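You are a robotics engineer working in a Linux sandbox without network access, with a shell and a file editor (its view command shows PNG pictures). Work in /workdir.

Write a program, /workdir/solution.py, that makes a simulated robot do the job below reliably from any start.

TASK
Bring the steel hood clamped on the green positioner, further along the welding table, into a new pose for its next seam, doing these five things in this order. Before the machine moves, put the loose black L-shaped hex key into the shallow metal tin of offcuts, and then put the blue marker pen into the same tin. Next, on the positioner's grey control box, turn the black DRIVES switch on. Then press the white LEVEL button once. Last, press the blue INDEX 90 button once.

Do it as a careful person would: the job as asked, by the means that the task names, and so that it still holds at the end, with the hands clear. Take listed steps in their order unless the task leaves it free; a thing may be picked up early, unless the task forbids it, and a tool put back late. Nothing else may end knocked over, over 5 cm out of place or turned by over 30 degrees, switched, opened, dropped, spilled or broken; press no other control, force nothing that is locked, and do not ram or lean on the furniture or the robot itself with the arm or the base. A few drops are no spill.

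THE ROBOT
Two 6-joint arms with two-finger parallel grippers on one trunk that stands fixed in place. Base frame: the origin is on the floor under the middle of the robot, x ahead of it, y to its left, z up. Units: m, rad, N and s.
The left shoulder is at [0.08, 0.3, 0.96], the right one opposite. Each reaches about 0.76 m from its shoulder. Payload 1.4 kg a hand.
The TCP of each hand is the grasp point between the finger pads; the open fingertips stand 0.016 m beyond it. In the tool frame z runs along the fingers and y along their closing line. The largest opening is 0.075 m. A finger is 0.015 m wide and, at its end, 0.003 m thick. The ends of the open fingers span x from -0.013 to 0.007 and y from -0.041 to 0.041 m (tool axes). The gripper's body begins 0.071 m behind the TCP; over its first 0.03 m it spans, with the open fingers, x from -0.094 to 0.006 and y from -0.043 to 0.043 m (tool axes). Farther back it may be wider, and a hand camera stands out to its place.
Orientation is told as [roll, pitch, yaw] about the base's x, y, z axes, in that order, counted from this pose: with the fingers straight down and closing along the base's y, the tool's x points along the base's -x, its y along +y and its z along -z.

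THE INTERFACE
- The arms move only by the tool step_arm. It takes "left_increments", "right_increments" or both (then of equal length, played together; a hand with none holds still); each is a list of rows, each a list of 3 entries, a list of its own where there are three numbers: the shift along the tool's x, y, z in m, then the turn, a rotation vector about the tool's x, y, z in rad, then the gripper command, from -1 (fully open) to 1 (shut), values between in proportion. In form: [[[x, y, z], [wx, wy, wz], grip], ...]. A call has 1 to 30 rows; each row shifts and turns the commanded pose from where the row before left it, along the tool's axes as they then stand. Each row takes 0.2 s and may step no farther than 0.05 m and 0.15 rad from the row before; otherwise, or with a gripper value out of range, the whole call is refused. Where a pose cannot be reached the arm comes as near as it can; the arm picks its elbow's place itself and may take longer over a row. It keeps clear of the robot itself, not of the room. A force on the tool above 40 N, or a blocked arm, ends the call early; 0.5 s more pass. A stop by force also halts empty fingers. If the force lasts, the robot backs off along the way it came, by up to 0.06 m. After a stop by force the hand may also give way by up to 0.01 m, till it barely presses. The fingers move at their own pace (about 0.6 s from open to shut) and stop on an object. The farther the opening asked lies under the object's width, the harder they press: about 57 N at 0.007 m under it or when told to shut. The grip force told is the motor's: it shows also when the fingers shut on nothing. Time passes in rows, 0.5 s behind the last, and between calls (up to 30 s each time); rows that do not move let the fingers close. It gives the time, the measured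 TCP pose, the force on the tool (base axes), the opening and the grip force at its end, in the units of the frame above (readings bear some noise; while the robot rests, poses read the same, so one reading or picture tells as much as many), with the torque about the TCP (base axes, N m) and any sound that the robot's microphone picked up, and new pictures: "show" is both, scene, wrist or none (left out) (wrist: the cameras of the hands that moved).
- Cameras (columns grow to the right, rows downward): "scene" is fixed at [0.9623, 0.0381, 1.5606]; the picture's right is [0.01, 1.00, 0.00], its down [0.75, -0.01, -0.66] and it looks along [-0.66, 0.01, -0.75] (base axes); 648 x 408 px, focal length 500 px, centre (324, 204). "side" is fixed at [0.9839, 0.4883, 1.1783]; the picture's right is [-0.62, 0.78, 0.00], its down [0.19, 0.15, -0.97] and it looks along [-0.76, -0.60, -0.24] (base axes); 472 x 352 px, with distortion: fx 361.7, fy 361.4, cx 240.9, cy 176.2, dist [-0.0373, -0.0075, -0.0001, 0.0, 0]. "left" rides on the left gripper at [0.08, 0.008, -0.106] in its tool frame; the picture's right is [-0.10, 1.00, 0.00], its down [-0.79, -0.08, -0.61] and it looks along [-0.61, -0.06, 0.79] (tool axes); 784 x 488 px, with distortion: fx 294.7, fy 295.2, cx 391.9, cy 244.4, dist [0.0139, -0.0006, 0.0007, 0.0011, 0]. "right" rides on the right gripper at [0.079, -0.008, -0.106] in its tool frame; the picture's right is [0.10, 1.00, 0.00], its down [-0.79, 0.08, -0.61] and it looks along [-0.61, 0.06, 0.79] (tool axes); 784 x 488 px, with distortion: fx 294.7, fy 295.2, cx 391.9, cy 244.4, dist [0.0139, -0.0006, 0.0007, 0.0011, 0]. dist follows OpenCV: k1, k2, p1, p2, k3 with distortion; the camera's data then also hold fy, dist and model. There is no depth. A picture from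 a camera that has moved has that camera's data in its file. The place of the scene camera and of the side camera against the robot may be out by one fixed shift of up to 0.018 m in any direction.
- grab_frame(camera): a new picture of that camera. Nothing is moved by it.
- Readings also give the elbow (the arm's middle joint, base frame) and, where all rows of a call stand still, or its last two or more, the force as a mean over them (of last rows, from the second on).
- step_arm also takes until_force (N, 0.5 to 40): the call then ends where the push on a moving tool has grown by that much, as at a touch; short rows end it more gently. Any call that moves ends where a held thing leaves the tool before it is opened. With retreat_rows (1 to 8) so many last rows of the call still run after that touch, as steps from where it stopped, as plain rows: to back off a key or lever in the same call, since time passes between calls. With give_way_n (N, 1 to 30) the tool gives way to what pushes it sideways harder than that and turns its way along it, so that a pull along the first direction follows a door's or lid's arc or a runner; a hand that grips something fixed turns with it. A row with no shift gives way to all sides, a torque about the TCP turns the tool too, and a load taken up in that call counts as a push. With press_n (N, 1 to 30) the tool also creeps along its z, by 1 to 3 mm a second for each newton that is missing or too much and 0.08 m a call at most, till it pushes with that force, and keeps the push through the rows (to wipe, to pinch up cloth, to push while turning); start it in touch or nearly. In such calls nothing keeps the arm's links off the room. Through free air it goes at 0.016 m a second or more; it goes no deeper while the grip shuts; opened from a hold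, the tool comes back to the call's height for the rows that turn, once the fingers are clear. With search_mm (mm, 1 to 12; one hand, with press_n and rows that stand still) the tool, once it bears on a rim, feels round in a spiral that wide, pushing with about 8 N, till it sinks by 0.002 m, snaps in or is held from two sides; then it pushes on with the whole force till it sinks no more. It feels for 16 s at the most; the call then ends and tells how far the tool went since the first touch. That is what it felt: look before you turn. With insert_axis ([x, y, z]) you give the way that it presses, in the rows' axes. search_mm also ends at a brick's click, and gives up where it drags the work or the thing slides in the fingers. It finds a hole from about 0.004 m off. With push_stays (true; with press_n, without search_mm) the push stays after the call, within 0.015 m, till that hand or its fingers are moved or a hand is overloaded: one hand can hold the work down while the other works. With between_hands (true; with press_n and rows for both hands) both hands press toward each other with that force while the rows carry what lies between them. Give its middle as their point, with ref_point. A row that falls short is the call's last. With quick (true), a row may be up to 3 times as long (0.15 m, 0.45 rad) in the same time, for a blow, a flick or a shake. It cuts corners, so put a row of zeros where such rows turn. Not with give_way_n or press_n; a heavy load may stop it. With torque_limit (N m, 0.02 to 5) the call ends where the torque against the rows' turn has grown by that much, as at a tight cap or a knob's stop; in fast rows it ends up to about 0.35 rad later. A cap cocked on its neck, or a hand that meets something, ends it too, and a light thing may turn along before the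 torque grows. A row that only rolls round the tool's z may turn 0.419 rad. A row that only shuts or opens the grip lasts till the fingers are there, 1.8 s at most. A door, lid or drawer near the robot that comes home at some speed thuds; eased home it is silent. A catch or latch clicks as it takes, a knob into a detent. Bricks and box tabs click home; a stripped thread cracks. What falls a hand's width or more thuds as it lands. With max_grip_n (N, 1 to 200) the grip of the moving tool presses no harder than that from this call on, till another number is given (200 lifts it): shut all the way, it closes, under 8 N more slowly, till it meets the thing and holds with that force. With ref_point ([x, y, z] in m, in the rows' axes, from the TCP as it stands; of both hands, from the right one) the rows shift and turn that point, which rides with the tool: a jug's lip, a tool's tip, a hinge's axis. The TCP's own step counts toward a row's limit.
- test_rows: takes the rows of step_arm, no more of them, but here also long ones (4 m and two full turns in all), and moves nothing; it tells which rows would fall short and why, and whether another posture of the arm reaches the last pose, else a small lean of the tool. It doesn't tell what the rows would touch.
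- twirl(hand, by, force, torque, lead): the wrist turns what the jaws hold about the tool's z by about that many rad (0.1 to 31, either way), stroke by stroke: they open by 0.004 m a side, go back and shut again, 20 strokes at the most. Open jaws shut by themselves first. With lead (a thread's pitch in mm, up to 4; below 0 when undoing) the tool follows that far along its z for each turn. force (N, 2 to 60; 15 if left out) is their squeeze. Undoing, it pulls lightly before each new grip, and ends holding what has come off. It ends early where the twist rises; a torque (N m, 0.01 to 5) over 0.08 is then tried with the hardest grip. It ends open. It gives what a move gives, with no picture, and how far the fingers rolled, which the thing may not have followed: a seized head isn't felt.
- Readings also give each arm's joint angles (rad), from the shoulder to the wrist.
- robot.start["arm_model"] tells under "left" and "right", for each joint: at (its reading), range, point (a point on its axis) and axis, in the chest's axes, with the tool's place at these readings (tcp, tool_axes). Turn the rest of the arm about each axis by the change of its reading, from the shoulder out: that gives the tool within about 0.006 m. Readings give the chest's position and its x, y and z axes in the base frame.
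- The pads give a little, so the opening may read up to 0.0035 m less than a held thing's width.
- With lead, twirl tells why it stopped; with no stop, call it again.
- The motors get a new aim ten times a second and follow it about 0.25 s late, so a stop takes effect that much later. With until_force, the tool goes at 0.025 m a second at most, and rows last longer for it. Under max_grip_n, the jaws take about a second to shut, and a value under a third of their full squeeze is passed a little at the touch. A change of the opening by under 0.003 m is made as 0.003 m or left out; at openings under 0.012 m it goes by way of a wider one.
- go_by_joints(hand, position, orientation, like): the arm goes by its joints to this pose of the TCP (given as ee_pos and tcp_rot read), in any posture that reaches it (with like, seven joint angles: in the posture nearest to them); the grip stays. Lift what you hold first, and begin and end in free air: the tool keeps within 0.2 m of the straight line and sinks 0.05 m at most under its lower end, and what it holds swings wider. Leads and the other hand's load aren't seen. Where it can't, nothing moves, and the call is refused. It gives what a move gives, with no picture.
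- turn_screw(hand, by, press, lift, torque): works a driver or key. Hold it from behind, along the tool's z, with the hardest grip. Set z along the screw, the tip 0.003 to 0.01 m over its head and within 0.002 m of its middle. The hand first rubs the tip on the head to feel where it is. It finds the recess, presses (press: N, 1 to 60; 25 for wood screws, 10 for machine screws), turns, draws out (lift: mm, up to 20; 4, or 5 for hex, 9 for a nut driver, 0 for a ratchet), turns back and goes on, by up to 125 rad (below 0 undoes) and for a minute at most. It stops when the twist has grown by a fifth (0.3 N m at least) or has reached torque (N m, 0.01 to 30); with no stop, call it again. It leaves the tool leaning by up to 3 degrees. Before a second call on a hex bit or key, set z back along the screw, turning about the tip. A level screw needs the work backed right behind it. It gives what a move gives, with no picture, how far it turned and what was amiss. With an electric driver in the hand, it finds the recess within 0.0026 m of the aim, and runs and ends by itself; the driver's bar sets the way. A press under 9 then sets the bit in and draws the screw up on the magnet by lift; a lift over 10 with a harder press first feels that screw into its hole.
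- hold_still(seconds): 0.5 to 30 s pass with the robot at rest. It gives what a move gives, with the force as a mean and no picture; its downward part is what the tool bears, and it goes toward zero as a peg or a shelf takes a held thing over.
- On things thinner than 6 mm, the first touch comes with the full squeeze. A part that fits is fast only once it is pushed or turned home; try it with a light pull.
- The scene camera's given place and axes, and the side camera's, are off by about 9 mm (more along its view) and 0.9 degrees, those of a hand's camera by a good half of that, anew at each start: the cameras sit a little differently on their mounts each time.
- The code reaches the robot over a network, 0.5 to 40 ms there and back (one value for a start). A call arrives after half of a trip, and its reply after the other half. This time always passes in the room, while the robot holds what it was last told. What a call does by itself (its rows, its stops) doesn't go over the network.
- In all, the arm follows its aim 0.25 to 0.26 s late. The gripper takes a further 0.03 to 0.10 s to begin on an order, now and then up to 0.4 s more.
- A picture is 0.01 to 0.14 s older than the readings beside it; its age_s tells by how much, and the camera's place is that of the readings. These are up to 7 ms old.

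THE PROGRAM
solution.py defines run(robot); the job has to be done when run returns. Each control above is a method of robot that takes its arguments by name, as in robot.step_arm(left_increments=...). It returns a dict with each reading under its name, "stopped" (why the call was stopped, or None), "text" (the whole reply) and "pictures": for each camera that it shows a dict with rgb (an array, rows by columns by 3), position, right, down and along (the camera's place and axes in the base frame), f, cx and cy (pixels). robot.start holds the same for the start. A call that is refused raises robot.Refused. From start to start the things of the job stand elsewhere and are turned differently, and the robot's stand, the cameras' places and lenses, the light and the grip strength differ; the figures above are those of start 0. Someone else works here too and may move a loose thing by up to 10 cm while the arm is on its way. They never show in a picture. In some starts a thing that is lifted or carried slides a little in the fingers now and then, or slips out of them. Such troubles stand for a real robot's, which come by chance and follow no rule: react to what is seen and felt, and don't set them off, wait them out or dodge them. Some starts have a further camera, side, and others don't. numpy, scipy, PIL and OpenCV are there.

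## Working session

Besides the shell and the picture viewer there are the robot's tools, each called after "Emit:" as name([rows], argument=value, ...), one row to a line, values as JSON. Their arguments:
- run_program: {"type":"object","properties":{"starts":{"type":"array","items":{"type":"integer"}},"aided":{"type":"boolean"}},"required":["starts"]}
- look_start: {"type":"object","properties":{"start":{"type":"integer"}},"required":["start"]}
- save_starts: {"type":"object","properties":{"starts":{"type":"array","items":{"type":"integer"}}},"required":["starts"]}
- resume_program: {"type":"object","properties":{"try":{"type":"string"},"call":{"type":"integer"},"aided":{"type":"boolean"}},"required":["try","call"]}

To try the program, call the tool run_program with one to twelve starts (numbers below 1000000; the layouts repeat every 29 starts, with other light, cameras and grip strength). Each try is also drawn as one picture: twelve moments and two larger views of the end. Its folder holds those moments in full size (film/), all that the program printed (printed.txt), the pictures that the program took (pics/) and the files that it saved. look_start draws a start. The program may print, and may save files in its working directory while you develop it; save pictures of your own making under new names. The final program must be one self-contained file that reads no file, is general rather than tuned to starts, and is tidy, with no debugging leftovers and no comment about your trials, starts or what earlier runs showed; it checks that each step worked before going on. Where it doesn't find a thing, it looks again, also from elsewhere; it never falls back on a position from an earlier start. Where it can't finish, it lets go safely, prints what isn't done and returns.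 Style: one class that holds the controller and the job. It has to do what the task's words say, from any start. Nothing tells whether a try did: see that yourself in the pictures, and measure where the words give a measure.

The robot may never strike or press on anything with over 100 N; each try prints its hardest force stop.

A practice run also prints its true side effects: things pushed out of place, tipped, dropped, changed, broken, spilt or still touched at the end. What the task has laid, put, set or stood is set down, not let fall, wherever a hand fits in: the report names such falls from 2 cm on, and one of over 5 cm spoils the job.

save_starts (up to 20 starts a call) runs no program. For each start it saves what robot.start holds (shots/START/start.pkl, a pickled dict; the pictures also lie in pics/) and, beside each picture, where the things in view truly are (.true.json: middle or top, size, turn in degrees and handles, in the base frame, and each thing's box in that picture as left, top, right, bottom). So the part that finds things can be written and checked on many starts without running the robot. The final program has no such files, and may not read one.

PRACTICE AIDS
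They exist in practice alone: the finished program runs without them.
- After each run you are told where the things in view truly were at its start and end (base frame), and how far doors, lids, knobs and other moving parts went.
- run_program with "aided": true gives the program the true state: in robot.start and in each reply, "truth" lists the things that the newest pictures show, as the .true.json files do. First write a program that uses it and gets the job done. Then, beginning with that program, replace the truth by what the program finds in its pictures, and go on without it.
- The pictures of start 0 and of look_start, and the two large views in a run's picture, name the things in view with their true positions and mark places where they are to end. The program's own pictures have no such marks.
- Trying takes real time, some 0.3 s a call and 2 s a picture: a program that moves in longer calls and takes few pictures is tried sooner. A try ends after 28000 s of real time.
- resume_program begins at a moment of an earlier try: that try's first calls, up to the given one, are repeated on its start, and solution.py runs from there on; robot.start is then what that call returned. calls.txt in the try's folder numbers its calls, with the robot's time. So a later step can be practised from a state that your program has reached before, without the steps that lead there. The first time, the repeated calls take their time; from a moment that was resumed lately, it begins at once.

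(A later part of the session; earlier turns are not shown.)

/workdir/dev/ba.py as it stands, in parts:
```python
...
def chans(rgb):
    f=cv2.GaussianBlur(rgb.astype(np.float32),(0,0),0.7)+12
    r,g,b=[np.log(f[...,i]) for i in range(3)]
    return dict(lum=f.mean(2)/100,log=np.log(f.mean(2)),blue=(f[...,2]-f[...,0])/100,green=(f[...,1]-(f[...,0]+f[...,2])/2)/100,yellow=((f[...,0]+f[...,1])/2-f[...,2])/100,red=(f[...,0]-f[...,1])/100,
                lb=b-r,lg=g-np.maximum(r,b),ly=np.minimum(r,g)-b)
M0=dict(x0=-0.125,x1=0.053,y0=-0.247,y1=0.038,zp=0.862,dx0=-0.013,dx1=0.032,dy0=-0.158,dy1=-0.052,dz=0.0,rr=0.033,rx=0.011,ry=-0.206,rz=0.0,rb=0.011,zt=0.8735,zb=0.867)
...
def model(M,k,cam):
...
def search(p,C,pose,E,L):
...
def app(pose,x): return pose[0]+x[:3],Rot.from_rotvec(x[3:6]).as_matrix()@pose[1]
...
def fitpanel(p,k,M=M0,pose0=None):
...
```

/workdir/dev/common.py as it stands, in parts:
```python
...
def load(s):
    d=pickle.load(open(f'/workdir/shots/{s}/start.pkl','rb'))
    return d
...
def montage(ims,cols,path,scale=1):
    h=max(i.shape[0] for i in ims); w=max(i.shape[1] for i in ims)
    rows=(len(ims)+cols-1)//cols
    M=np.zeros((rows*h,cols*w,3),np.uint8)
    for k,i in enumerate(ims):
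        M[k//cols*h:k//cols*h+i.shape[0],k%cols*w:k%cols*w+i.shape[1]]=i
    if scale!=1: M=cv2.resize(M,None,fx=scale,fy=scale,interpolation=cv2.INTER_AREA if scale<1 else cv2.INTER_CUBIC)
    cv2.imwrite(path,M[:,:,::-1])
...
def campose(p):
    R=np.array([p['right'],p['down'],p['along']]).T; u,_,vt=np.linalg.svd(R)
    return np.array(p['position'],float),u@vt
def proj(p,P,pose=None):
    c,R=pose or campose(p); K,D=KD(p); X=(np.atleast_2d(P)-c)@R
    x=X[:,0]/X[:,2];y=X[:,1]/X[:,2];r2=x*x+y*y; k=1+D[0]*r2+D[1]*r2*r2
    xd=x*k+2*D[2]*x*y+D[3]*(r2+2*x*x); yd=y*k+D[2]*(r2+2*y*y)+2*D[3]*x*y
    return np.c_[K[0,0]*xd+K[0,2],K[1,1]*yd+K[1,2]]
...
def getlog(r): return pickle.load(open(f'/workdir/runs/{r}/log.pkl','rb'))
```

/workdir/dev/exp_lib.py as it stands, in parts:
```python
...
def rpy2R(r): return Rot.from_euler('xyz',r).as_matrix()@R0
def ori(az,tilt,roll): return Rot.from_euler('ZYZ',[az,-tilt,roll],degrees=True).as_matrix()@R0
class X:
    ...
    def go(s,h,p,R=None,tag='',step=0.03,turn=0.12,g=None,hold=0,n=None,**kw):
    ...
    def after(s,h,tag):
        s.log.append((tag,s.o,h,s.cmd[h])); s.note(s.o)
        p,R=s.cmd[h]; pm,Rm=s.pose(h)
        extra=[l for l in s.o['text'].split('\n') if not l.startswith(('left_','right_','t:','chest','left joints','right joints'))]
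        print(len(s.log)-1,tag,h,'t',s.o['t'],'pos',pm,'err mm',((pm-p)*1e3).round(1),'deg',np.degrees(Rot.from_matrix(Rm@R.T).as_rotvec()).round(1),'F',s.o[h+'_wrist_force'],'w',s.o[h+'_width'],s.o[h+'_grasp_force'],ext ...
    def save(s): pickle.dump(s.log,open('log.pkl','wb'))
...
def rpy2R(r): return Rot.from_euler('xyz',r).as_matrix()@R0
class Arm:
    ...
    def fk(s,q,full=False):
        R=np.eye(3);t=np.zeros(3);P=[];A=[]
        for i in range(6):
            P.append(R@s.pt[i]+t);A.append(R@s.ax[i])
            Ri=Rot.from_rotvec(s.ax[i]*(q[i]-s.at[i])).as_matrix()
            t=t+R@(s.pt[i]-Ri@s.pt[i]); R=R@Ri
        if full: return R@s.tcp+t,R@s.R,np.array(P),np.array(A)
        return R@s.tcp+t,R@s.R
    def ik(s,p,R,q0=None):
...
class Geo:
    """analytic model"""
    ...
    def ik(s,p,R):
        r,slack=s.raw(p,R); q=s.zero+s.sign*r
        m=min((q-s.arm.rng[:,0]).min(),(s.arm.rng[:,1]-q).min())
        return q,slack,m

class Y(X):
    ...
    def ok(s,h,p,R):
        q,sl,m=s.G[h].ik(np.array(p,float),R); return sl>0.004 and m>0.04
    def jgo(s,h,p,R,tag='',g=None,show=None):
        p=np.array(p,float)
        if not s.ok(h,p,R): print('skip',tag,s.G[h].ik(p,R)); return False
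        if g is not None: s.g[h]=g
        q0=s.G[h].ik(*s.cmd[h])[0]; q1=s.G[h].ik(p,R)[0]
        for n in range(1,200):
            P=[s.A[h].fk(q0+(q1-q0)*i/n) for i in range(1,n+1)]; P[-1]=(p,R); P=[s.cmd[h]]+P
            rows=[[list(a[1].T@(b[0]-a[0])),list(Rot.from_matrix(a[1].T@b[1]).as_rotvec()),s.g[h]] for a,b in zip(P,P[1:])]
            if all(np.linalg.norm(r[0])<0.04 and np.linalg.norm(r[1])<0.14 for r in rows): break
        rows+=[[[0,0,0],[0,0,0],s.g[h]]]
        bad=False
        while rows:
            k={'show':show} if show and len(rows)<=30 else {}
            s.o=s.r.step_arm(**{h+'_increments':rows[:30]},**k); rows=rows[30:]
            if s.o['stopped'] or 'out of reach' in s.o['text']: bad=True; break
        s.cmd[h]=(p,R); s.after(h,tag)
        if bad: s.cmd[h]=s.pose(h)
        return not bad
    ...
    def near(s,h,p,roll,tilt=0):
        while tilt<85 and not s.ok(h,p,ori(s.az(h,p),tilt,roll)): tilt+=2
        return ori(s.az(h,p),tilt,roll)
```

View /workdir/dev/z.png

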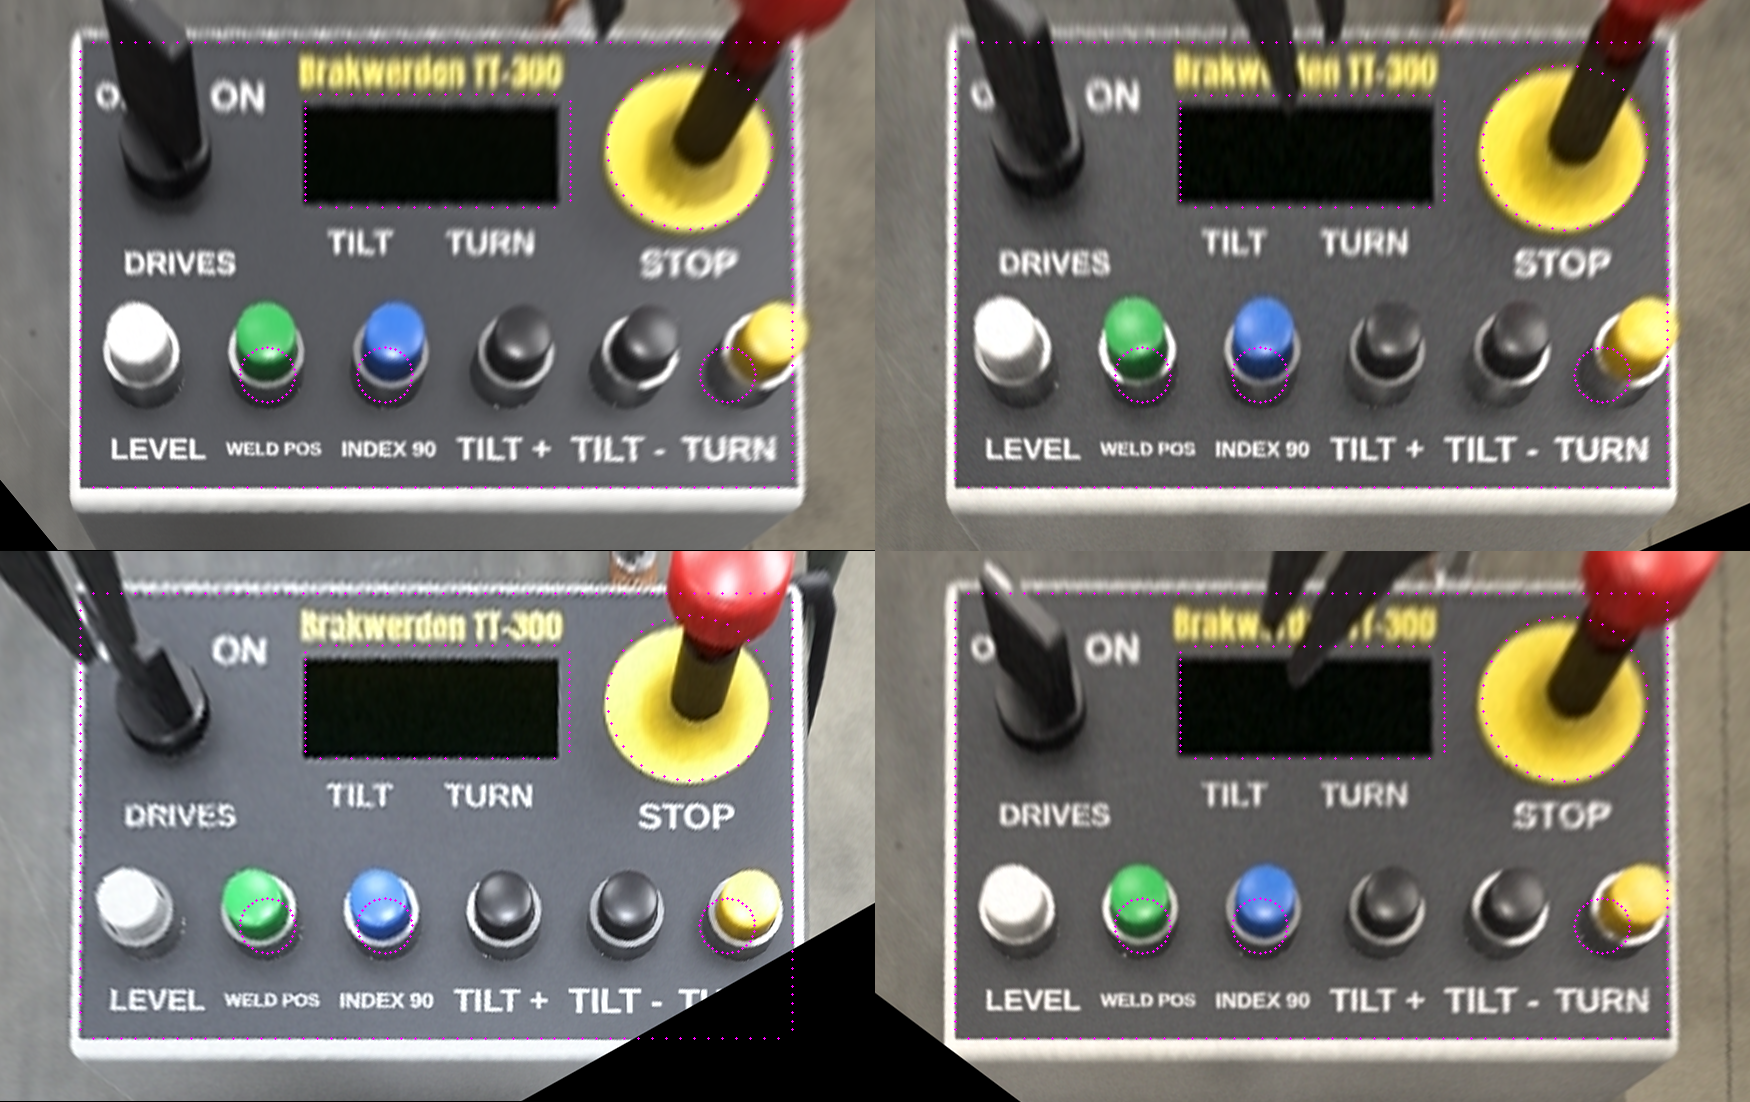

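```bash
cd /workdir/dev; cat > ba2.py <<'E'
from ba import *
V=pickle.load(open('V.pkl','rb'))
M=dict(M0); M.update(dy0=-0.153,dx1=0.028)
names=[n for n in M if n not in ('zp',)]
for v in V: v.append(chans(v[3]['rgb']))
poses=[v[5][1] for v in V]
for rnd,L in enumerate([10,8,6,5,4,3,3,2,2]):
    Hs=np.zeros((len(names),)*2); gs=np.zeros(len(names)); st=[]; rs=[]
    for v,pose in zip(V,poses):
        p,k=v[3],v[4]; E=model(M,k,pose[0]); i,uv,n=search(p,v[6],pose,E,L)
        def res(M,x):
            P=np.vstack([e[0] for e in model(M,k,pose[0])]); return ((proj(p,P[i],app(pose,x))-uv)*n).sum(1)
        r=res(M,np.zeros(6)); w=1/(1+(r/(L/4))**2)
        Jx=np.array([(res(M,1e-5*np.eye(6)[a])-r)/1e-5 for a in range(6)]).T
        Jm=np.array([(res({**M,a:M[a]+1e-5},np.zeros(6))-r)/1e-5 for a in names]).T
        A=Jx.T@(w[:,None]*Jx)+np.eye(6)*100; B=Jx.T@(w[:,None]*Jm); Ai=np.linalg.inv(A); gx=Jx.T@(w*r)
        Hs+=Jm.T@(w[:,None]*Jm)-B.T@Ai@B; gs+=Jm.T@(w*r)-B.T@Ai@gx; st.append((Ai,B,gx)); rs.append(((abs(r)<0.7).sum(),np.median(abs(r))))
    dm=-np.linalg.solve(Hs+np.eye(len(names))*1e5,gs)
    for a,d in zip(names,dm): M[a]+=d
    poses=[app(pose,-Ai@(gx+B@dm)) for pose,(Ai,B,gx) in zip(poses,st)]
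    print(L,np.mean(rs,0))
    if rnd==4:
        for j,v in enumerate(V): poses[j]=fitpanel(v[3],v[4],M)[1]
print({a:round(float(b),4) for a,b in M.items()})
for v,pose,r in zip(V,poses,rs): v[5]=(r[0],pose); v.pop()
pickle.dump((V,M),open('V2.pkl','wb'))
for v in V:
    c,R=campose(v[3]); c2,R2=v[5][1]; l=getlog(v[0])[v[1]][1] if 0 else None
    tipc=np.array([0,-0.01,0.145]); 
    print(v[0],v[1],v[2],v[5][0],'dcam',((c2-c)*1e3).round(1),'dtip',((c2+R2@tipc-c-R@tipc)*1e3).round(1),'rot',np.degrees(Rot.from_matrix(R2@R.T).as_rotvec()).round(1)) if v[0]=='004_start17' else 0
E
python3 ba2.py
```

```text
10 [145.125    0.5135]
8 [204.2222   0.2883]
6 [212.1806   0.235 ]
5 [213.125    0.2013]
4 [212.8611   0.1805]
3 [210.0833   0.1396]
3 [210.4306   0.1429]
2 [197.25     0.1217]
2 [196.7917   0.1185]
{'x0': -0.1256, 'x1': 0.0529, 'y0': -0.2424, 'y1': 0.0355, 'zp': 0.862, 'dx0': -0.0137, 'dx1': 0.0246, 'dy0': -0.15, 'dy1': -0.0515, 'dz': 0.0005, 'rr': 0.0321, 'rx': 0.0071, 'ry': -0.2009, 'rz': 0.0007, 'rb': 0.0106, 'zt': 0.873, 'zb': 0.87}
004_start17 9 right 264 dcam [-7.8  6.  -2.4] dtip [-3.3  0.9  3. ] rot [ 1.6 -1.7 -3. ]
004_start17 10 right 296 dcam [-5.3  6.7 -1.8] dtip [-3.8  1.   2.2] rot [ 0.8 -2.  -3.2]
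004_start17 11 right 179 dcam [-9.9  1.3  1.9] dtip [-1.3  0.3  6.3] rot [ 1.5 -1.7 -3.3]
004_start17 12 right 158 dcam [-10.    1.3   4.9] dtip [-2.7  3.4  7. ] rot [ 1.3 -1.1 -3.2]
004_start17 13 right 118 dcam [-10.    0.9   3.6] dtip [-4.7  3.   8.3] rot [ 2.5 -0.3 -2.7]
004_start17 14 right 98 dcam [-11.3   1.6   2.7] dtip [-6.3  4.   7.6] rot [ 2.6 -0.2 -2.5]
004_start17 15 right 88 dcam [-10.1   2.1   1.1] dtip [-3.1  0.5  6.2] rot [ 2.1 -0.8 -3.1]
004_start17 16 right 147 dcam [-8.7  8.  -1.2] dtip [-5.   2.   3.6] rot [ 2.2 -0.9 -2.8]
004_start17 17 right 201 dcam [-5.5  7.1  0.1] dtip [-5.7  3.7  1.6] rot [ 0.6 -1.5 -3.3]
004_start17 18 right 141 dcam [-4.3  5.2  2.5] dtip [-5.3  1.4  2.8] rot [ 1.7 -0.6 -3.2]
004_start17 19 right 100 dcam [0.4 8.  4.8] dtip [-4.9  4.  -0.5] rot [ 1.4  2.3 -3. ]
004_start17 20 right 270 dcam [-5.1  6.4 -0.7] dtip [-4.5 -0.1  1.7] rot [ 1.8 -1.  -3.3]
004_start17 28 left 240 dcam [ -1.9   9.9 -13.7] dtip [ -4.5   7.7 -19.7] rot [ 2.8  0.8 -1.5]
004_start17 29 left 211 dcam [ 8.4 11.6 -7.8] dtip [  3.4  13.2 -14.3] rot [ 2.5  1.4 -1.6]
004_start17 30 left 277 dcam [ -7.6   1.4 -14.4] dtip [ -8.8   1.6 -17.4] rot [ 2.9  1.  -1.1]
004_start17 31 left 208 dcam [ -4.9  -7.1 -12.3] dtip [ -7.2  -3.9 -13.2] rot [ 2.8  1.6 -1.1]
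004_start17 32 left 133 dcam [ -2.   -7.1 -12.2] dtip [ -4.9  -5.1 -14.7] rot [ 2.5  2.3 -1.1]
004_start17 33 left 123 dcam [ -2.6  -7.  -12.6] dtip [ -5.4  -5.2 -15.2] rot [ 2.5  2.3 -1.1]
004_start17 34 left 209 dcam [ -6.    2.6 -14. ] dtip [ -7.4   2.8 -17.4] rot [ 2.4  1.6 -0.8]
004_start17 35 left 224 dcam [ -3.4  11.8 -13.1] dtip [ -5.2  10.3 -19. ] rot [ 2.3  1.4 -1.1]
004_start17 36 left 257 dcam [12.9  5.6 -7.4] dtip [  5.7  10.3 -11.2] rot [ 2.4  2.3 -1.7]
004_start17 37 left 223 dcam [12.5  5.  -7.1] dtip [  5.1   8.2 -12.1] rot [ 2.2  2.4 -1.8]
004_start17 38 left 123 dcam [-20.   -1.3   5.4] dtip [-12.5   9.5  -1.6] rot [ 5.8 -3.6  0.7]
004_start17 39 left 250 dcam [ 7.1 12.8 -9.2] dtip [  2.2  13.3 -15.6] rot [ 2.1  1.9 -1.5]
```

```bash
cd /workdir/dev; cat > cal.py <<'E'
from common import *; from kin import *
V,M=pickle.load(open('V2.pkl','rb'))
for run in ['004_start0','004_start9','004_start17']:
    L=getlog(run); d=L[0][1]
    for h in ['right','left']:
        A=Arm(d['arm_model'][h],np.array(d['chest position'])); G=Geo(A,h)
        D=[]
        for v in V:
            if v[0]==run and v[2]==h and v[5][0]>115:
                o=L[v[1]][1]; p=np.array(o[h+'_ee_pos']); R=rpy2R(o[h+'_tcp_rot']); q=G.ik(p,R)[0]; c,Rc=campose(v[3])
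                D.append((q,R.T@(c-p),R.T@Rc,v[5][1],v[1],v[5][0]))
        sig=np.r_[[.03]*6,[.003]*3,[.006]*3]
        def res(x,show=False):
            out=[]
            for q,c,Rc,(c2,R2),j,sc in D:
                p,R=A.fk(q+x[:6]); cc=p+R@(c+x[6:9]); RR=R@Rot.from_rotvec(x[9:12]).as_matrix()@Rc
                t=np.array([0,-0.01,0.145]); e=np.r_[(c2+R2@t-cc-RR@t)/0.001,Rot.from_matrix(R2@RR.T).as_rotvec()/0.005]; out.append(e)
                if show: print('   ',j,sc,e[:3].round(1),np.degrees(e[3:]*0.005).round(1))
            return np.r_[np.concatenate(out),x/sig]
        x=least_squares(res,np.zeros(12),loss='soft_l1',x_scale=sig).x
        print(run,h,'dq',np.degrees(x[:6]).round(1),'mount',(x[6:9]*1e3).round(1),np.degrees(x[9:]).round(1),'nominal',np.mean([a[1] for a in D],0),np.std([a[1] for a in D],0)); 
        r=res(x,run=='004_start17')[:-12].reshape(-1,6); print('   rms',np.sqrt(np.median(r**2,0)).round(2))
E
python3 cal.py
```

```text
004_start0 right dq [-0.1 -1.   2.2 -1.2 -0.   3.3] mount [ 1.2 -1.3 -5.4] [0.1 0.1 0.1] nominal [ 0.0796 -0.0078 -0.106 ] [0.0003 0.0002 0.0001]
   rms [0.33 0.7  0.55 0.4  0.51 0.31]
004_start0 left dq [-0.3 -1.3  2.4 -0.5 -0.9 -0.8] mount [ 4.  -2.6 -4.3] [ 0.3 -0.4  0.1] nominal [ 0.0794  0.008  -0.1057] [0.0007 0.0006 0.0002]
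   rms [0.59 0.65 0.17 0.22 0.35 0.37]
004_start9 right dq [-1.2  0.9 -0.8  1.2 -2.4  0.1] mount [7.  0.9 0.8] [ 0.2 -0.5 -0. ] nominal [ 0.0795 -0.0078 -0.1059] [0.0002 0.0002 0.0001]
   rms [0.22 0.64 0.36 0.32 0.63 0.37]
004_start9 left dq [ 0.5 -1.   5.5 -7.1 -0.7 -4. ] mount [  2.4  -2.9 -16.9] [ 0.  -0.2  0.1] nominal [ 0.0794  0.0079 -0.1054] [0.0004 0.0006 0.0001]
   rms [0.65 1.49 0.88 0.5  0.28 0.41]
004_start17 right dq [ 0.9 -2.5  5.4 -4.4  2.   3.5] mount [ 1.  -4.4 -4.2] [-0.1 -0.4  0.1] nominal [ 0.0797 -0.0078 -0.1061] [0.0002 0.0003 0.0002]
    9 264 [-1.1  0.8  0.3] [ 0.2 -0.3  0.2]
    10 296 [-0.6  0.1  1.2] [ 0.2 -0.4  0.1]
    11 179 [-0.2 -1.   1.2] [ 0.2 -0.4 -0.3]
    12 158 [-1.8 -0.6 -0.6] [ 0.  -0.2 -0.2]
    13 118 [2.  0.8 0.1] [ 0.   0.1 -0.1]
    16 147 [-0.   1.7 -0.6] [-0.2 -0.1 -0.1]
    17 201 [-2.3  0.4 -1.1] [ 0.2 -0.1  0.2]
    18 141 [ 1.7 -1.7 -0.5] [-0.1  0.   0. ]
    20 270 [-0.4 -2.2 -1. ] [ 0.  -0.1 -0.1]
   rms [1.14 0.83 0.63 0.62 0.45 0.49]
004_start17 left dq [-0.3  1.1 -1.8  3.3 -0.1 -2.1] mount [9.4 0.9 5.8] [-0.  -0.4  0. ] nominal [ 0.0794  0.0079 -0.1055] [0.0005 0.0006 0.0002]
    28 240 [-1.1 -1.4 -0.3] [ 0.1 -0.2 -0.4]
    29 211 [0.5 0.6 0.1] [ 0.   0.1 -0. ]
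    30 277 [ 0.4 -0.4 -0.3] [ 0.3 -0.2 -0.1]
    31 208 [ 0.2 -0.5  0.7] [ 0.3 -0.1  0.1]
    32 133 [-0.  -0.4  0.3] [-0.1  0.4 -0.1]
    33 123 [-0.8 -0.5  0.1] [-0.1  0.4 -0.2]
    34 209 [1.9 2.5 0.2] [-0.  -0.   0.2]
    35 224 [1.1 1.2 0.4] [-0.1 -0.   0.1]
    36 257 [ 0.6  0.5 -0.3] [0.1 0.4 0. ]
    37 223 [-0.4 -1.5 -0.7] [-0.2  0.4 -0.2]
    38 123 [-18.1  -0.2  10. ] [ 3.3 -5.7  2. ]
    39 250 [ 0.9  0.5 -0.8] [-0.3  0.2  0. ]
   rms [0.73 0.52 0.32 0.42 0.78 0.46]
```

```bash
cd /workdir; sed -i "s/        print(len(s.log)-1,tag/        pr(len(s.log)-1,tag/; s/print('skip'/pr('skip'/" dev/exp_lib.py; cat >> dev/exp_lib.py <<'E'
def pr(*a):
    with open('trace.txt','a') as f: print(*a,file=f)
E
cat dev/exp_lib.py > solution.py; cat >> solution.py <<'E'
def run(robot):
    x=Y(robot)
    try:
        x.jgo('left',[0.3,0.42,1.0],ori(20,0,0),'home'); 
        P=np.array([0.40,-0.05,0.93])
        x.jgo('right',[0.36,-0.2,0.97],ori(0,0,0),'r')
        x.jgo('right',P,ori(0,0,0),'r')
        for R in [ori(-90,45,0),ori(-80,45,0),ori(-60,45,0)]:
            p=np.array([0.38,0.09,0.97]); 
            if x.ok('left',p,R): break
        x.jgo('left',p,R,'l')
        for roll,g in ((0,-1),(0,1),(90,1),(90,-1),(90,0),(135,1),(-60,1)):
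            x.jgo('right',P,ori(0,0,roll),'r',g=g)
            x.o=robot.grab_frame(camera='left'); x.log.append(('grab',x.o))
            x.o=robot.hold_still(seconds=0.5)
        x.jgo('left',[0.3,0.42,1.0],ori(20,0,0),'home'); 
        h='right'
        for g in (-1,-0.5,0,0.5,1): x.jgo(h,[0.45,-0.1,0.9],x.near(h,[0.46,-0.1,0.92],0),'tips',g=g); x.go(h,x.cmd[h][0],None,'tips',hold=3,show='wrist')
        for mode in ('u4','u8','p3','p6','pos'):
            p=np.array([0.47,-0.12,0.86]); R=x.near(h,p,0,10)
            x.jgo(h,p,R,'above',g=0.2)
            x.go(h,p-[0,0,0.01],R,'above',show='wrist')
            if mode[0]=='u':
                x.go(h,p-[0,0,0.07],R,mode,step=0.004,until_force=float(mode[1]),show='wrist')
            elif mode=='pos':
                for k in range(12): x.go(h,p-[0,0,0.02+0.004*k],R,mode)
            else:
                x.go(h,x.cmd[h][0],R,mode,hold=19,press_n=float(mode[1]),insert_axis=list(R.T@[0,0,-1.]),show='wrist')
            x.go(h,x.cmd[h][0],R,'hold',hold=2)
            x.cmd[h]=x.pose(h)
            x.go(h,x.cmd[h][0]+[0,0,0.03],None,'up')
            x.cmd[h]=x.pose(h)
    finally: x.save()
E
```

```text
(no output)
```

Emit:
run_program(starts=[0], aided=true)

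```text
start 0: the program ran to its end; ended at 89 s after 72 calls; force stops 0; side effects: none; picture: runs/005_start0/film.png
truly, at the start (base frame, m): hex key middle [0.342, -0.185, 0.802], turned -116.0 degrees; offcut tin middle [0.333, 0.056, 0.822], turned -3.0 degrees; marker pen middle [0.439, 0.252, 0.809], turned -3.0 degrees; drives switch middle [0.676, 0.014, 0.875], turned to 0.0 degrees (shut 0.0, open 90.0); LEVEL button middle [0.596, 0.023, 0.871], slid to -0.0 (shut 0.0, open 0.004); INDEX 90 button middle [0.596, -0.07, 0.871], slid to -0.0 (shut 0.0, open 0.004); TURN button middle [0.596, -0.207, 0.871], slid to -0.0 (shut 0.0, open 0.004); pliers middle [0.602, 0.383, 0.808], turned 12.0 degrees; steel offcut middle [0.36, 0.078, 0.807], turned 21.0 degrees; TILT - button middle [0.596, -0.163, 0.871], slid to -0.0 (shut 0.0, open 0.004); steel offcut middle [0.305, 0.076, 0.807], turned -12.0 degrees; TILT + button middle [0.596, -0.116, 0.871], slid to -0.0 (shut 0.0, open 0.004); steel offcut middle [0.361, 0.036, 0.807], turned -23.0 degrees; steel offcut middle [0.306, 0.034, 0.807], turned -10.0 degrees; red emergency stop button middle [0.687, -0.192, 0.893], slid to 0.0 (shut 0.0, open 0.008); WELD POS button middle [0.596, -0.023, 0.871], slid to -0.0 (shut 0.0, open 0.004)
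truly, at the end (base frame, m): hex key middle [0.342, -0.185, 0.802], turned -116.0 degrees; offcut tin middle [0.333, 0.056, 0.822], turned -3.0 degrees; marker pen middle [0.439, 0.252, 0.809], turned -3.0 degrees; drives switch middle [0.676, 0.014, 0.875], turned to 0.0 degrees (shut 0.0, open 90.0); LEVEL button middle [0.596, 0.023, 0.871], slid to -0.0 (shut 0.0, open 0.004); INDEX 90 button middle [0.596, -0.07, 0.871], slid to -0.0 (shut 0.0, open 0.004); TILT + button middle [0.596, -0.116, 0.871], slid to -0.0 (shut 0.0, open 0.004); TILT - button middle [0.596, -0.163, 0.871], slid to -0.0 (shut 0.0, open 0.004); TURN button middle [0.596, -0.207, 0.871], slid to -0.0 (shut 0.0, open 0.004); WELD POS button middle [0.596, -0.023, 0.871], slid to -0.0 (shut 0.0, open 0.004); steel offcut middle [0.361, 0.036, 0.807], turned -23.0 degrees; steel offcut middle [0.306, 0.034, 0.807], turned -10.0 degrees; steel offcut middle [0.36, 0.078, 0.807], turned 21.0 degrees; red emergency stop button middle [0.687, -0.192, 0.893], slid to 0.0 (shut 0.0, open 0.008); steel offcut middle [0.305, 0.076, 0.807], turned -12.0 degrees; pliers middle [0.602, 0.383, 0.808], turned 12.0 degrees
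truly, parts that move: drives switch turns from 0 (shut) to 90 (open) degrees: 0 at the start, 0 to 0 on the way, 0 at the end; LEVEL button slides from 0 (shut) to 4 (open) mm: -0 at the start, -0 to -0 on the way, -0 at the end; INDEX 90 button slides from 0 (shut) to 4 (open) mm: -0 at the start, -0 to -0 on the way, -0 at the end; TURN button slides from 0 (shut) to 4 (open) mm: -0 at the start, -0 to -0 on the way, -0 at the end; TILT - button slides from 0 (shut) to 4 (open) mm: -0 at the start, -0 to -0 on the way, -0 at the end; TILT + button slides from 0 (shut) to 4 (open) mm: -0 at the start, -0 to -0 on the way, -0 at the end; red emergency stop button slides from 0 (shut) to 8 (open) mm: 0 at the start, 0 to 0 on the way, 0 at the end; WELD POS button slides from 0 (shut) to 4 (open) mm: -0 at the start, -0 to -0 on the way, -0 at the end
```

```bash
cd /workdir; cut -c1-250 runs/005_start0/trace.txt | tail -48; cd dev; python3 -c "
from common import *
L=getlog('005_start0')
ims=[l[1]['pictures']['left']['rgb'][0:488,100:684] for l in L if l[0]=='grab']
montage(ims,4,'z.png',0.8)
print([l[1].keys() for l in L if l[0]=='grab'][0])
"
```

```text
17 r right t 29.0 pos [ 0.3987 -0.0499  0.9304] err mm [-1.3  0.1  0.4] deg [-0.   0.3  0.9] F [4.4, 3.5, 0.9] w 0.0 44.2 []
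19 home left t 33.7 pos [0.302  0.4184 0.9945] err mm [ 2.  -1.6 -5.5] deg [-0.6  0.4 -0.5] F [0.8, 0.2, -1.1] w 0.0749 0.0 []
20 tips right t 36.7 pos [ 0.4477 -0.0979  0.9088] err mm [-2.3  2.1  8.8] deg [ 0.7 -0.8  0.3] F [-8.3, -2.8, -1.9] w 0.0746 0.0 []
21 tips right t 38.0 pos [ 0.4478 -0.0979  0.9089] err mm [-2.2  2.1  8.9] deg [ 0.7 -0.8  0.3] F [-6.0, -2.6, -1.7] w 0.0746 0.0 []
22 tips right t 39.1 pos [ 0.4478 -0.0979  0.909 ] err mm [-2.2  2.1  9. ] deg [ 0.7 -0.8  0.3] F [-6.5, -2.6, -1.3] w 0.0564 0.1 []
23 tips right t 40.5 pos [ 0.4479 -0.0979  0.909 ] err mm [-2.1  2.1  9. ] deg [ 0.7 -0.8  0.3] F [-5.5, -2.3, -1.0] w 0.0564 0.0 []
24 tips right t 41.6 pos [ 0.4482 -0.0978  0.9091] err mm [-1.8  2.2  9.1] deg [ 0.7 -0.9  0.3] F [-6.5, -2.8, -2.3] w 0.0376 0.0 []
25 tips right t 42.9 pos [ 0.4482 -0.0978  0.9091] err mm [-1.8  2.2  9.1] deg [ 0.7 -0.9  0.3] F [-6.5, -2.3, -1.1] w 0.0376 0.1 []
26 tips right t 44.1 pos [ 0.4484 -0.0977  0.909 ] err mm [-1.6  2.3  9. ] deg [ 0.7 -0.9  0.3] F [-6.1, -2.6, -1.3] w 0.0185 0.1 []
27 tips right t 45.4 pos [ 0.4485 -0.0977  0.909 ] err mm [-1.5  2.3  9. ] deg [ 0.7 -0.9  0.3] F [-5.4, -2.0, 0.1] w 0.0185 0.0 []
28 tips right t 46.5 pos [ 0.4487 -0.0977  0.9079] err mm [-1.3  2.3  7.9] deg [ 0.5 -0.7  0.3] F [-6.7, -3.3, -1.5] w 0.0 43.8 []
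29 tips right t 47.8 pos [ 0.4487 -0.0977  0.9079] err mm [-1.3  2.3  7.9] deg [ 0.5 -0.7  0.3] F [-5.2, -3.7, -0.8] w 0.0 43.8 []
30 above right t 49.0 pos [ 0.4689 -0.1159  0.8605] err mm [-1.1  4.1  0.5] deg [-0.   0.4  0.2] F [5.5, 3.3, 0.3] w 0.03 0.1 []
31 above right t 49.7 pos [ 0.469  -0.1161  0.8544] err mm [-1.   3.9  4.4] deg [0.  0.2 0.2] F [4.9, 2.7, 1.6] w 0.03 0.0 []
32 u4 right t 50.6 pos [ 0.4686 -0.1164  0.8514] err mm [-1.4  3.6 61.4] deg [0.2 0.1 0.4] F [5.7, 2.6, 0.2] w 0.03 0.2 ["stopped in row 2 (right hand): the force on the tool changed by as much as was asked; the commanded pose now lies on the row's l
33 hold right t 51.7 pos [ 0.4686 -0.1166  0.8513] err mm [-1.4  3.4 61.3] deg [0.2 0.1 0.4] F [3.0, 2.0, -0.2] w 0.03 0.0 []
34 up right t 52.7 pos [ 0.4673 -0.1184  0.8743] err mm [-1.3 -1.8 -7. ] deg [-0.4  0.6 -0. ] F [-0.5, -0.2, -3.7] w 0.03 0.1 []
35 above right t 53.6 pos [ 0.4717 -0.1176  0.8667] err mm [1.7 2.4 6.7] deg [ 0.4 -0.7  0.2] F [3.0, 1.5, 1.1] w 0.03 0.0 []
36 above right t 54.3 pos [ 0.4737 -0.118   0.8613] err mm [ 3.7  2.  11.3] deg [ 0.7 -1.2  0.1] F [0.1, 0.4, 1.4] w 0.03 0.0 []
37 u8 right t 57.9 pos [ 0.4764 -0.1168  0.8166] err mm [ 6.4  3.2 26.6] deg [ 0.9 -1.8  0.1] F [1.7, 1.0, 6.4] w 0.03 0.1 []
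38 hold right t 59.0 pos [ 0.4764 -0.1168  0.8167] err mm [ 6.4  3.2 26.7] deg [ 0.9 -1.8  0.1] F [1.5, 1.4, 5.2] w 0.03 0.1 []
39 up right t 59.9 pos [ 0.4707 -0.1198  0.8227] err mm [ -5.7  -3.  -24. ] deg [-0.8  1.8 -0. ] F [-2.4, -0.2, -2.2] w 0.03 0.1 []
40 above right t 60.9 pos [ 0.4704 -0.1202  0.8584] err mm [ 0.4 -0.2 -1.6] deg [ 0.3 -0.3  0.2] F [-0.1, 2.1, -1.6] w 0.03 0.0 []
41 above right t 61.6 pos [ 0.4734 -0.1191  0.8573] err mm [3.4 0.9 7.3] deg [ 0.6 -1.1  0.2] F [4.5, 3.0, 1.4] w 0.03 0.0 []
42 p3 right t 66.1 pos [ 0.4753 -0.1183  0.8167] err mm [  5.3   1.7 -33.3] deg [ 0.9 -1.7  0.1] F [-1.3, -0.2, 4.4] w 0.03 0.0 []
43 hold right t 67.3 pos [ 0.4752 -0.1183  0.8168] err mm [  5.2   1.7 -33.2] deg [ 0.9 -1.7  0.1] F [-0.2, 1.1, 5.0] w 0.03 0.0 []
44 up right t 68.2 pos [ 0.4697 -0.1208  0.8244] err mm [ -5.5  -2.5 -22.4] deg [-0.8  1.8  0.1] F [2.4, 1.1, -3.4] w 0.03 0.1 []
45 above right t 69.1 pos [ 0.4733 -0.1193  0.8619] err mm [3.3 0.7 1.9] deg [ 0.2 -0.5  0.1] F [3.3, 1.8, -1.9] w 0.03 0.0 []
46 above right t 69.8 pos [ 0.4735 -0.1184  0.8568] err mm [3.5 1.6 6.8] deg [ 0.4 -0.9  0.2] F [-0.9, -0.1, -0.7] w 0.03 0.0 []
47 p6 right t 74.4 pos [ 0.4771 -0.1173  0.8164] err mm [  7.1   2.7 -33.6] deg [ 0.8 -1.9  0.1] F [1.2, 1.1, 6.3] w 0.03 0.1 []
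48 hold right t 75.5 pos [ 0.4771 -0.1173  0.8165] err mm [  7.1   2.7 -33.5] deg [ 0.8 -1.9  0.1] F [1.5, 1.6, 6.3] w 0.03 0.0 []
49 up right t 76.4 pos [ 0.4733 -0.1196  0.8252] err mm [ -3.8  -2.3 -21.3] deg [-0.6  1.5  0.1] F [1.2, 0.1, -2.2] w 0.03 0.1 []
50 above right t 77.4 pos [ 0.4684 -0.1206  0.8556] err mm [-1.6 -0.6 -4.4] deg [-0.   0.1 -0.2] F [0.0, 0.1, -2.3] w 0.03 0.0 []
51 above right t 78.1 pos [ 0.4719 -0.1188  0.855 ] err mm [1.9 1.2 5. ] deg [ 0.3 -0.8 -0.1] F [2.2, 0.6, 1.5] w 0.03 0.2 []
52 pos right t 78.8 pos [ 0.4725 -0.118   0.8493] err mm [2.5 2.  9.3] deg [ 0.5 -1.2 -0.1] F [4.4, 0.6, 0.4] w 0.03 0.2 []
53 pos right t 79.5 pos [ 0.4736 -0.1183  0.8478] err mm [ 3.6  1.7 11.8] deg [ 0.6 -1.4 -0.2] F [3.1, 0.2, 2.0] w 0.03 0.2 []
54 pos right t 80.3 pos [ 0.4731 -0.1178  0.8443] err mm [ 3.1  2.2 12.3] deg [ 0.6 -1.4 -0.2] F [0.5, 1.4, 1.7] w 0.03 0.0 []
55 pos right t 81.0 pos [ 0.4737 -0.1183  0.84  ] err mm [ 3.7  1.7 12. ] deg [ 0.6 -1.4 -0.2] F [0.1, 0.2, 0.7] w 0.03 0.0 []
56 pos right t 81.7 pos [ 0.4734 -0.1175  0.836 ] err mm [ 3.4  2.5 12. ] deg [ 0.6 -1.4 -0.1] F [2.3, 1.0, -0.3] w 0.03 0.0 []
57 pos right t 82.5 pos [ 0.4736 -0.1183  0.8317] err mm [ 3.6  1.7 11.7] deg [ 0.6 -1.4 -0.2] F [-2.4, -1.2, 1.6] w 0.03 0.1 []
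58 pos right t 83.2 pos [ 0.4748 -0.118   0.8278] err mm [ 4.8  2.  11.8] deg [ 0.6 -1.4 -0.3] F [-0.4, 0.4, 1.0] w 0.03 0.0 []
59 pos right t 83.9 pos [ 0.4751 -0.1172  0.8253] err mm [ 5.1  2.8 13.3] deg [ 0.7 -1.5 -0.2] F [1.4, 1.1, 2.7] w 0.03 0.1 []
60 pos right t 84.6 pos [ 0.4756 -0.1179  0.8205] err mm [ 5.6  2.1 12.5] deg [ 0.6 -1.4 -0.3] F [-0.4, 0.3, 1.7] w 0.03 0.1 []
61 pos right t 85.4 pos [ 0.4753 -0.1177  0.8178] err mm [ 5.3  2.3 13.8] deg [ 0.6 -1.4 -0.3] F [0.8, 1.3, 2.0] w 0.03 0.1 []
62 pos right t 86.1 pos [ 0.4756 -0.1178  0.8167] err mm [ 5.6  2.2 16.7] deg [ 0.7 -1.5 -0.3] F [-1.0, -1.2, 4.2] w 0.03 0.0 []
63 pos right t 86.8 pos [ 0.4756 -0.1178  0.8165] err mm [ 5.6  2.2 20.5] deg [ 0.7 -1.5 -0.3] F [0.6, 0.2, 4.8] w 0.03 0.1 []
64 hold right t 87.9 pos [ 0.4756 -0.1178  0.8165] err mm [ 5.6  2.2 20.5] deg [ 0.7 -1.5 -0.3] F [0.2, 0.5, 5.3] w 0.03 0.1 []
65 up right t 88.9 pos [ 0.4679 -0.1217  0.8218] err mm [ -7.7  -3.9 -24.7] deg [-0.9  2.2  0.1] F [-2.5, -1.7, -3.3] w 0.03 0.1 []
dict_keys(['stopped', 'text', 'taken', 'truth', 'pictures'])
```

View /workdir/dev/z.png

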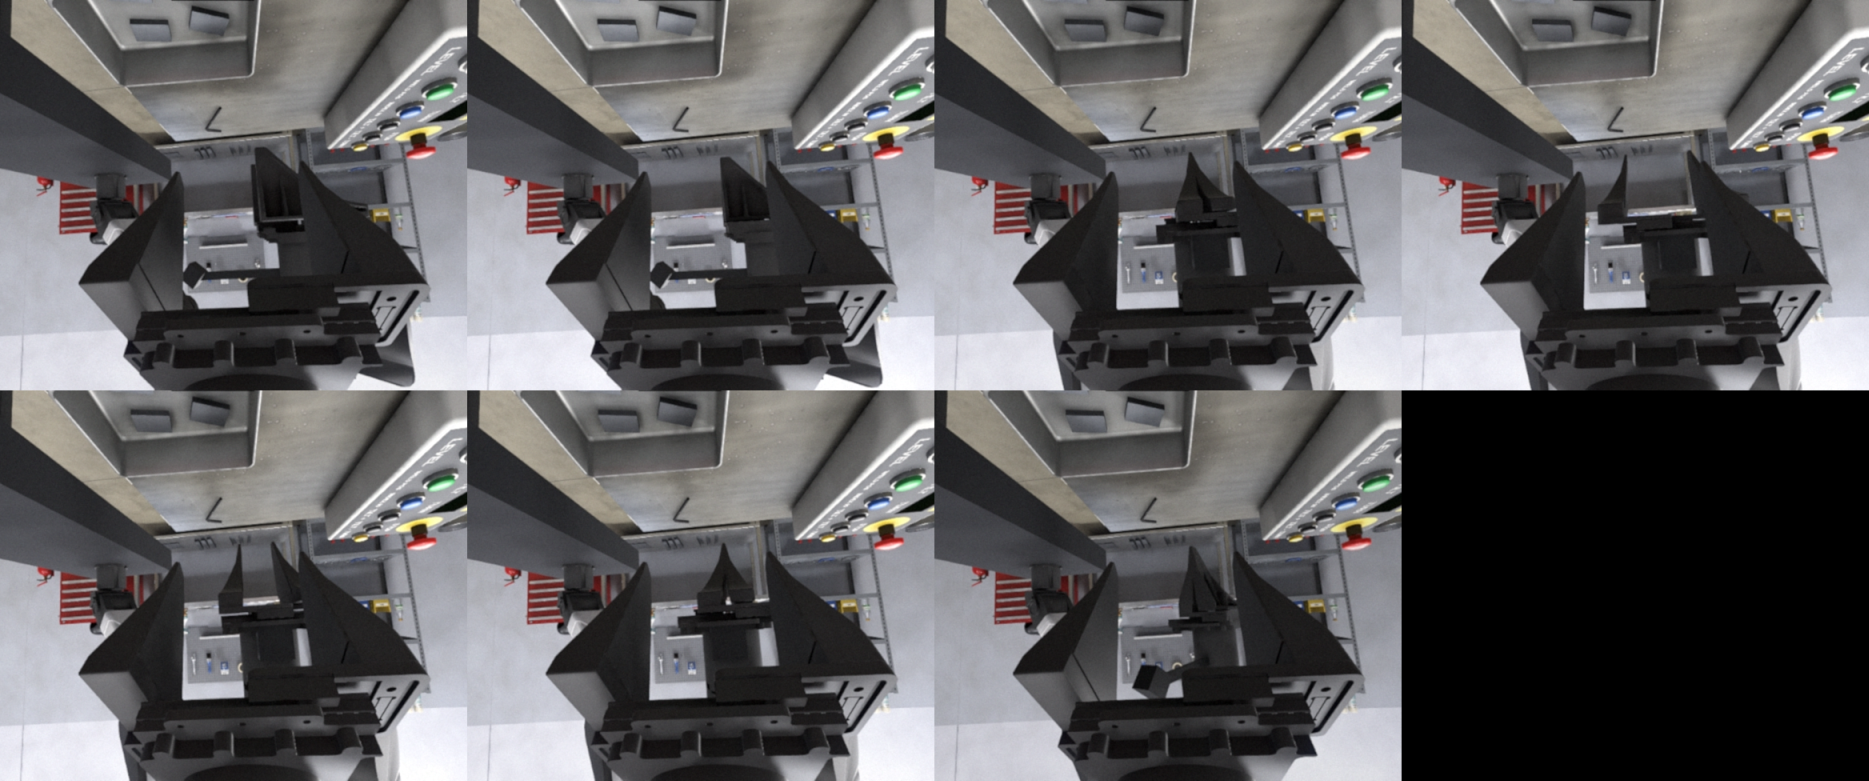

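```bash
cd /workdir/dev; cat > lag.py <<'E'
from common import *; from kin import *
import sys
rows=[]
for run in ['004_start0','004_start9','004_start17']:
    L=getlog(run); d=L[0][1]
    for h in ['right','left']:
        A=Arm(d['arm_model'][h],np.array(d['chest position'])); G=Geo(A,h); prev=None; R=[]
        for l in L[1:]:
            if l[2]!=h: continue
            o=l[1]; qm=G.ik(np.array(o[h+'_ee_pos']),rpy2R(o[h+'_tcp_rot']))[0]; qc=G.ik(*l[3])[0]
            qr=np.array(o[h+'_joint angles'])[A.idx]
            if prev is not None: R.append((qc-prev,qr-qc,qm-qr))
            prev=qr
        R=np.array(R); out=[]
        for j in range(6):
            a=R[R[:,0,j]>0.05,1,j]; b=R[R[:,0,j]<-0.05,1,j]
            out.append('%5.1f±%.1f/%5.1f±%.1f'%(a.mean()*1e3,a.std()*1e3,b.mean()*1e3,b.std()*1e3) if len(a) and len(b) else '-')
        print(run,h,' | '.join(out), 'ik-vs-read',np.abs(R[:,2]).max(0).round(4))
L=getlog('005_start0'); d=L[0][1]; h='right'; A=Arm(d['arm_model'][h],np.array(d['chest position'])); G=Geo(A,h)
for i in [20,30,31]: print(i,((np.array(L[i][1][h+'_joint angles'])[A.idx]-G.ik(*L[i][3])[0])*1e3).round(1))
for i in range(50,65): print(i,(G.ik(*L[i][3])[0]*1e3).round(0),((np.array(L[i][1][h+'_joint angles'])[A.idx]-G.ik(*L[i][3])[0])*1e3).round(1))
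print(L[32][1]['text'].split('\n')[-4:]); print(L[42][1]['text'].split('\n')[-4:])
E
python3 lag.py; python3 -c "
from common import *
L=getlog('005_start0')
ims=[l[1]['pictures']['left']['rgb'][160:400,310:530] for l in L if l[0]=='grab']
ims=[(255*(i/255.)**0.5).astype(np.uint8) for i in [ims[k] for k in (0,3,5)]]
p=[l[1]['pictures']['right']['rgb'] for l in L if l[0]=='tips' and 'right' in l[1].get('pictures',{})]
ims+=[(255*(i/255.)**0.5).astype(np.uint8) for i in (p[0][180:420,150:370],p[0][180:420,440:660],p[4][180:420,290:510])]
montage(ims,3,'z.png',2.5)
"
```

```text
004_start0 right  -1.2±4.7/  4.8±1.6 | -15.7±6.8/ 14.6±7.0 |  -2.6±13.2/  0.4±17.3 |   1.9±11.6/  2.8±3.8 | - |  -4.1±3.6/  4.5±2.9 ik-vs-read [0.0015 0.0047 0.009  0.0048 0.0016 0.002 ]
004_start0 left  -1.1±2.9/  2.9±1.3 | -11.9±12.5/ 11.1±7.6 |   0.4±15.6/ -7.5±23.3 |  -3.9±14.3/  5.5±19.0 | - |  -3.1±2.6/  5.9±2.3 ik-vs-read [0.0022 0.0051 0.0096 0.0073 0.0015 0.0016]
004_start9 right  -2.5±1.9/  2.1±1.2 | -13.7±11.7/  8.5±4.1 |  -4.9±15.0/ 14.3±20.4 |  -4.8±4.5/  9.5±7.6 | - |  -5.9±2.1/  8.3±2.2 ik-vs-read [0.0013 0.0033 0.0071 0.0049 0.0015 0.0018]
004_start9 left  -2.6±2.6/  2.5±1.4 | -12.7±5.8/ 12.0±4.6 |  -4.1±3.2/  4.5±11.0 |  -4.0±4.6/ 15.0±7.2 |  -2.8±0.0/  8.1±0.0 |  -6.0±2.5/  5.0±1.6 ik-vs-read [0.0013 0.0041 0.0088 0.0051 0.0025 0.0014]
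004_start17 right  -1.3±0.9/  4.0±1.5 | -12.4±9.7/ 10.8±6.1 |   2.8±8.1/  8.8±24.0 |  -4.6±9.0/  8.6±11.8 |  -5.2±1.4/  3.3±0.0 |  -4.7±1.6/  5.6±2.7 ik-vs-read [0.0014 0.0055 0.0091 0.0047 0.0026 0.0023]
004_start17 left  -3.4±1.5/  3.2±1.5 | -13.8±4.0/ 10.4±5.0 |   2.7±8.7/ 14.4±6.1 |  -7.4±5.0/ -4.2±7.6 |  -4.0±1.0/  5.4±0.3 |  -6.2±1.4/  3.9±1.7 ik-vs-read [0.0015 0.0052 0.0099 0.0056 0.002  0.0027]
20 [  5.3 -30.   17.1  -4.8  -2.2   0.6]
30 [  8.6   7.  -17.7  15.5  -1.9   5. ]
31 [  8.6  -0.1 -17.3  19.2  -1.9   5. ]
50 [ 413.  759. 1241.  968. 1571.    0.] [  0.6  -2.   21.3 -16.5   0.1   2. ]
51 [ 413.  768. 1265.  934. 1571.    0.] [  0.6 -11.1  -3.3  -1.8   0.1   2. ]
52 [ 413.  779. 1288.  901. 1571.    0.] [  1.6 -21.5  -1.9   0.2   0.1   3. ]
53 [ 413.  783. 1296.  888. 1571.    0.] [  0.6 -24.   -4.3   2.2   0.1   3. ]
54 [ 413.  788. 1304.  875. 1571.    0.] [  1.6 -28.7  -2.5   3.    0.1   3. ]
55 [ 413.  793. 1312.  862. 1571.    0.] [  0.6 -24.6  -5.3   3.8   0.1   3. ]
56 [ 413.  798. 1320.  850. 1571.    0.] [  1.6 -24.7  -3.8   2.4   0.1   3. ]
57 [ 413.  803. 1327.  837. 1571.    0.] [  0.6 -25.   -6.    3.9   0.1   3. ]
58 [ 413.  808. 1334.  825. 1571.    0.] [ -1.4 -21.5 -11.    6.3   0.1   3. ]
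59 [ 413.  814. 1341.  812. 1571.    0.] [  1.6 -22.1 -15.6   9.5   0.1   3. ]
60 [ 413.  820. 1347.  800. 1571.    0.] [  0.6 -20.9 -14.9   7.7   0.1   3. ]
61 [ 413.  826. 1353.  788. 1571.    0.] [  0.6 -24.9 -14.   10.7   0.1   3. ]
62 [ 413.  832. 1359.  776. 1571.    0.] [ -1.4 -29.1 -18.8  17.7   0.1   3. ]
63 [ 413.  838. 1364.  765. 1571.    0.] [ -1.4 -35.4 -24.3  29.5   0.1   3. ]
64 [ 413.  838. 1364.  765. 1571.    0.] [ -1.4 -35.4 -24.3  29.5   0.1   3. ]
["right joints allow a turn about the tool's z of: [2.094, -2.094]", 'chest position: [-0.0001, 0.0001, 0.96]', 'chest axes: [[1.0, 0.0, 0.0], [0.0, 1.0, 0.0], [0.0, 0.0, 1.0]]', "stopped in row 2 (right hand): the force on the tool changed by as much as was asked; the commanded pose now lies on the row's line, as far along as the tool got"]
['right_elbow: [0.251, -0.2162, 1.144]', "right joints allow a turn about the tool's z of: [2.094, -2.094]", 'chest position: [-0.0002, 0.0001, 0.96]', 'chest axes: [[1.0, 0.0, 0.0001], [0.0, 1.0, 0.0], [-0.0001, 0.0, 1.0]]']
```

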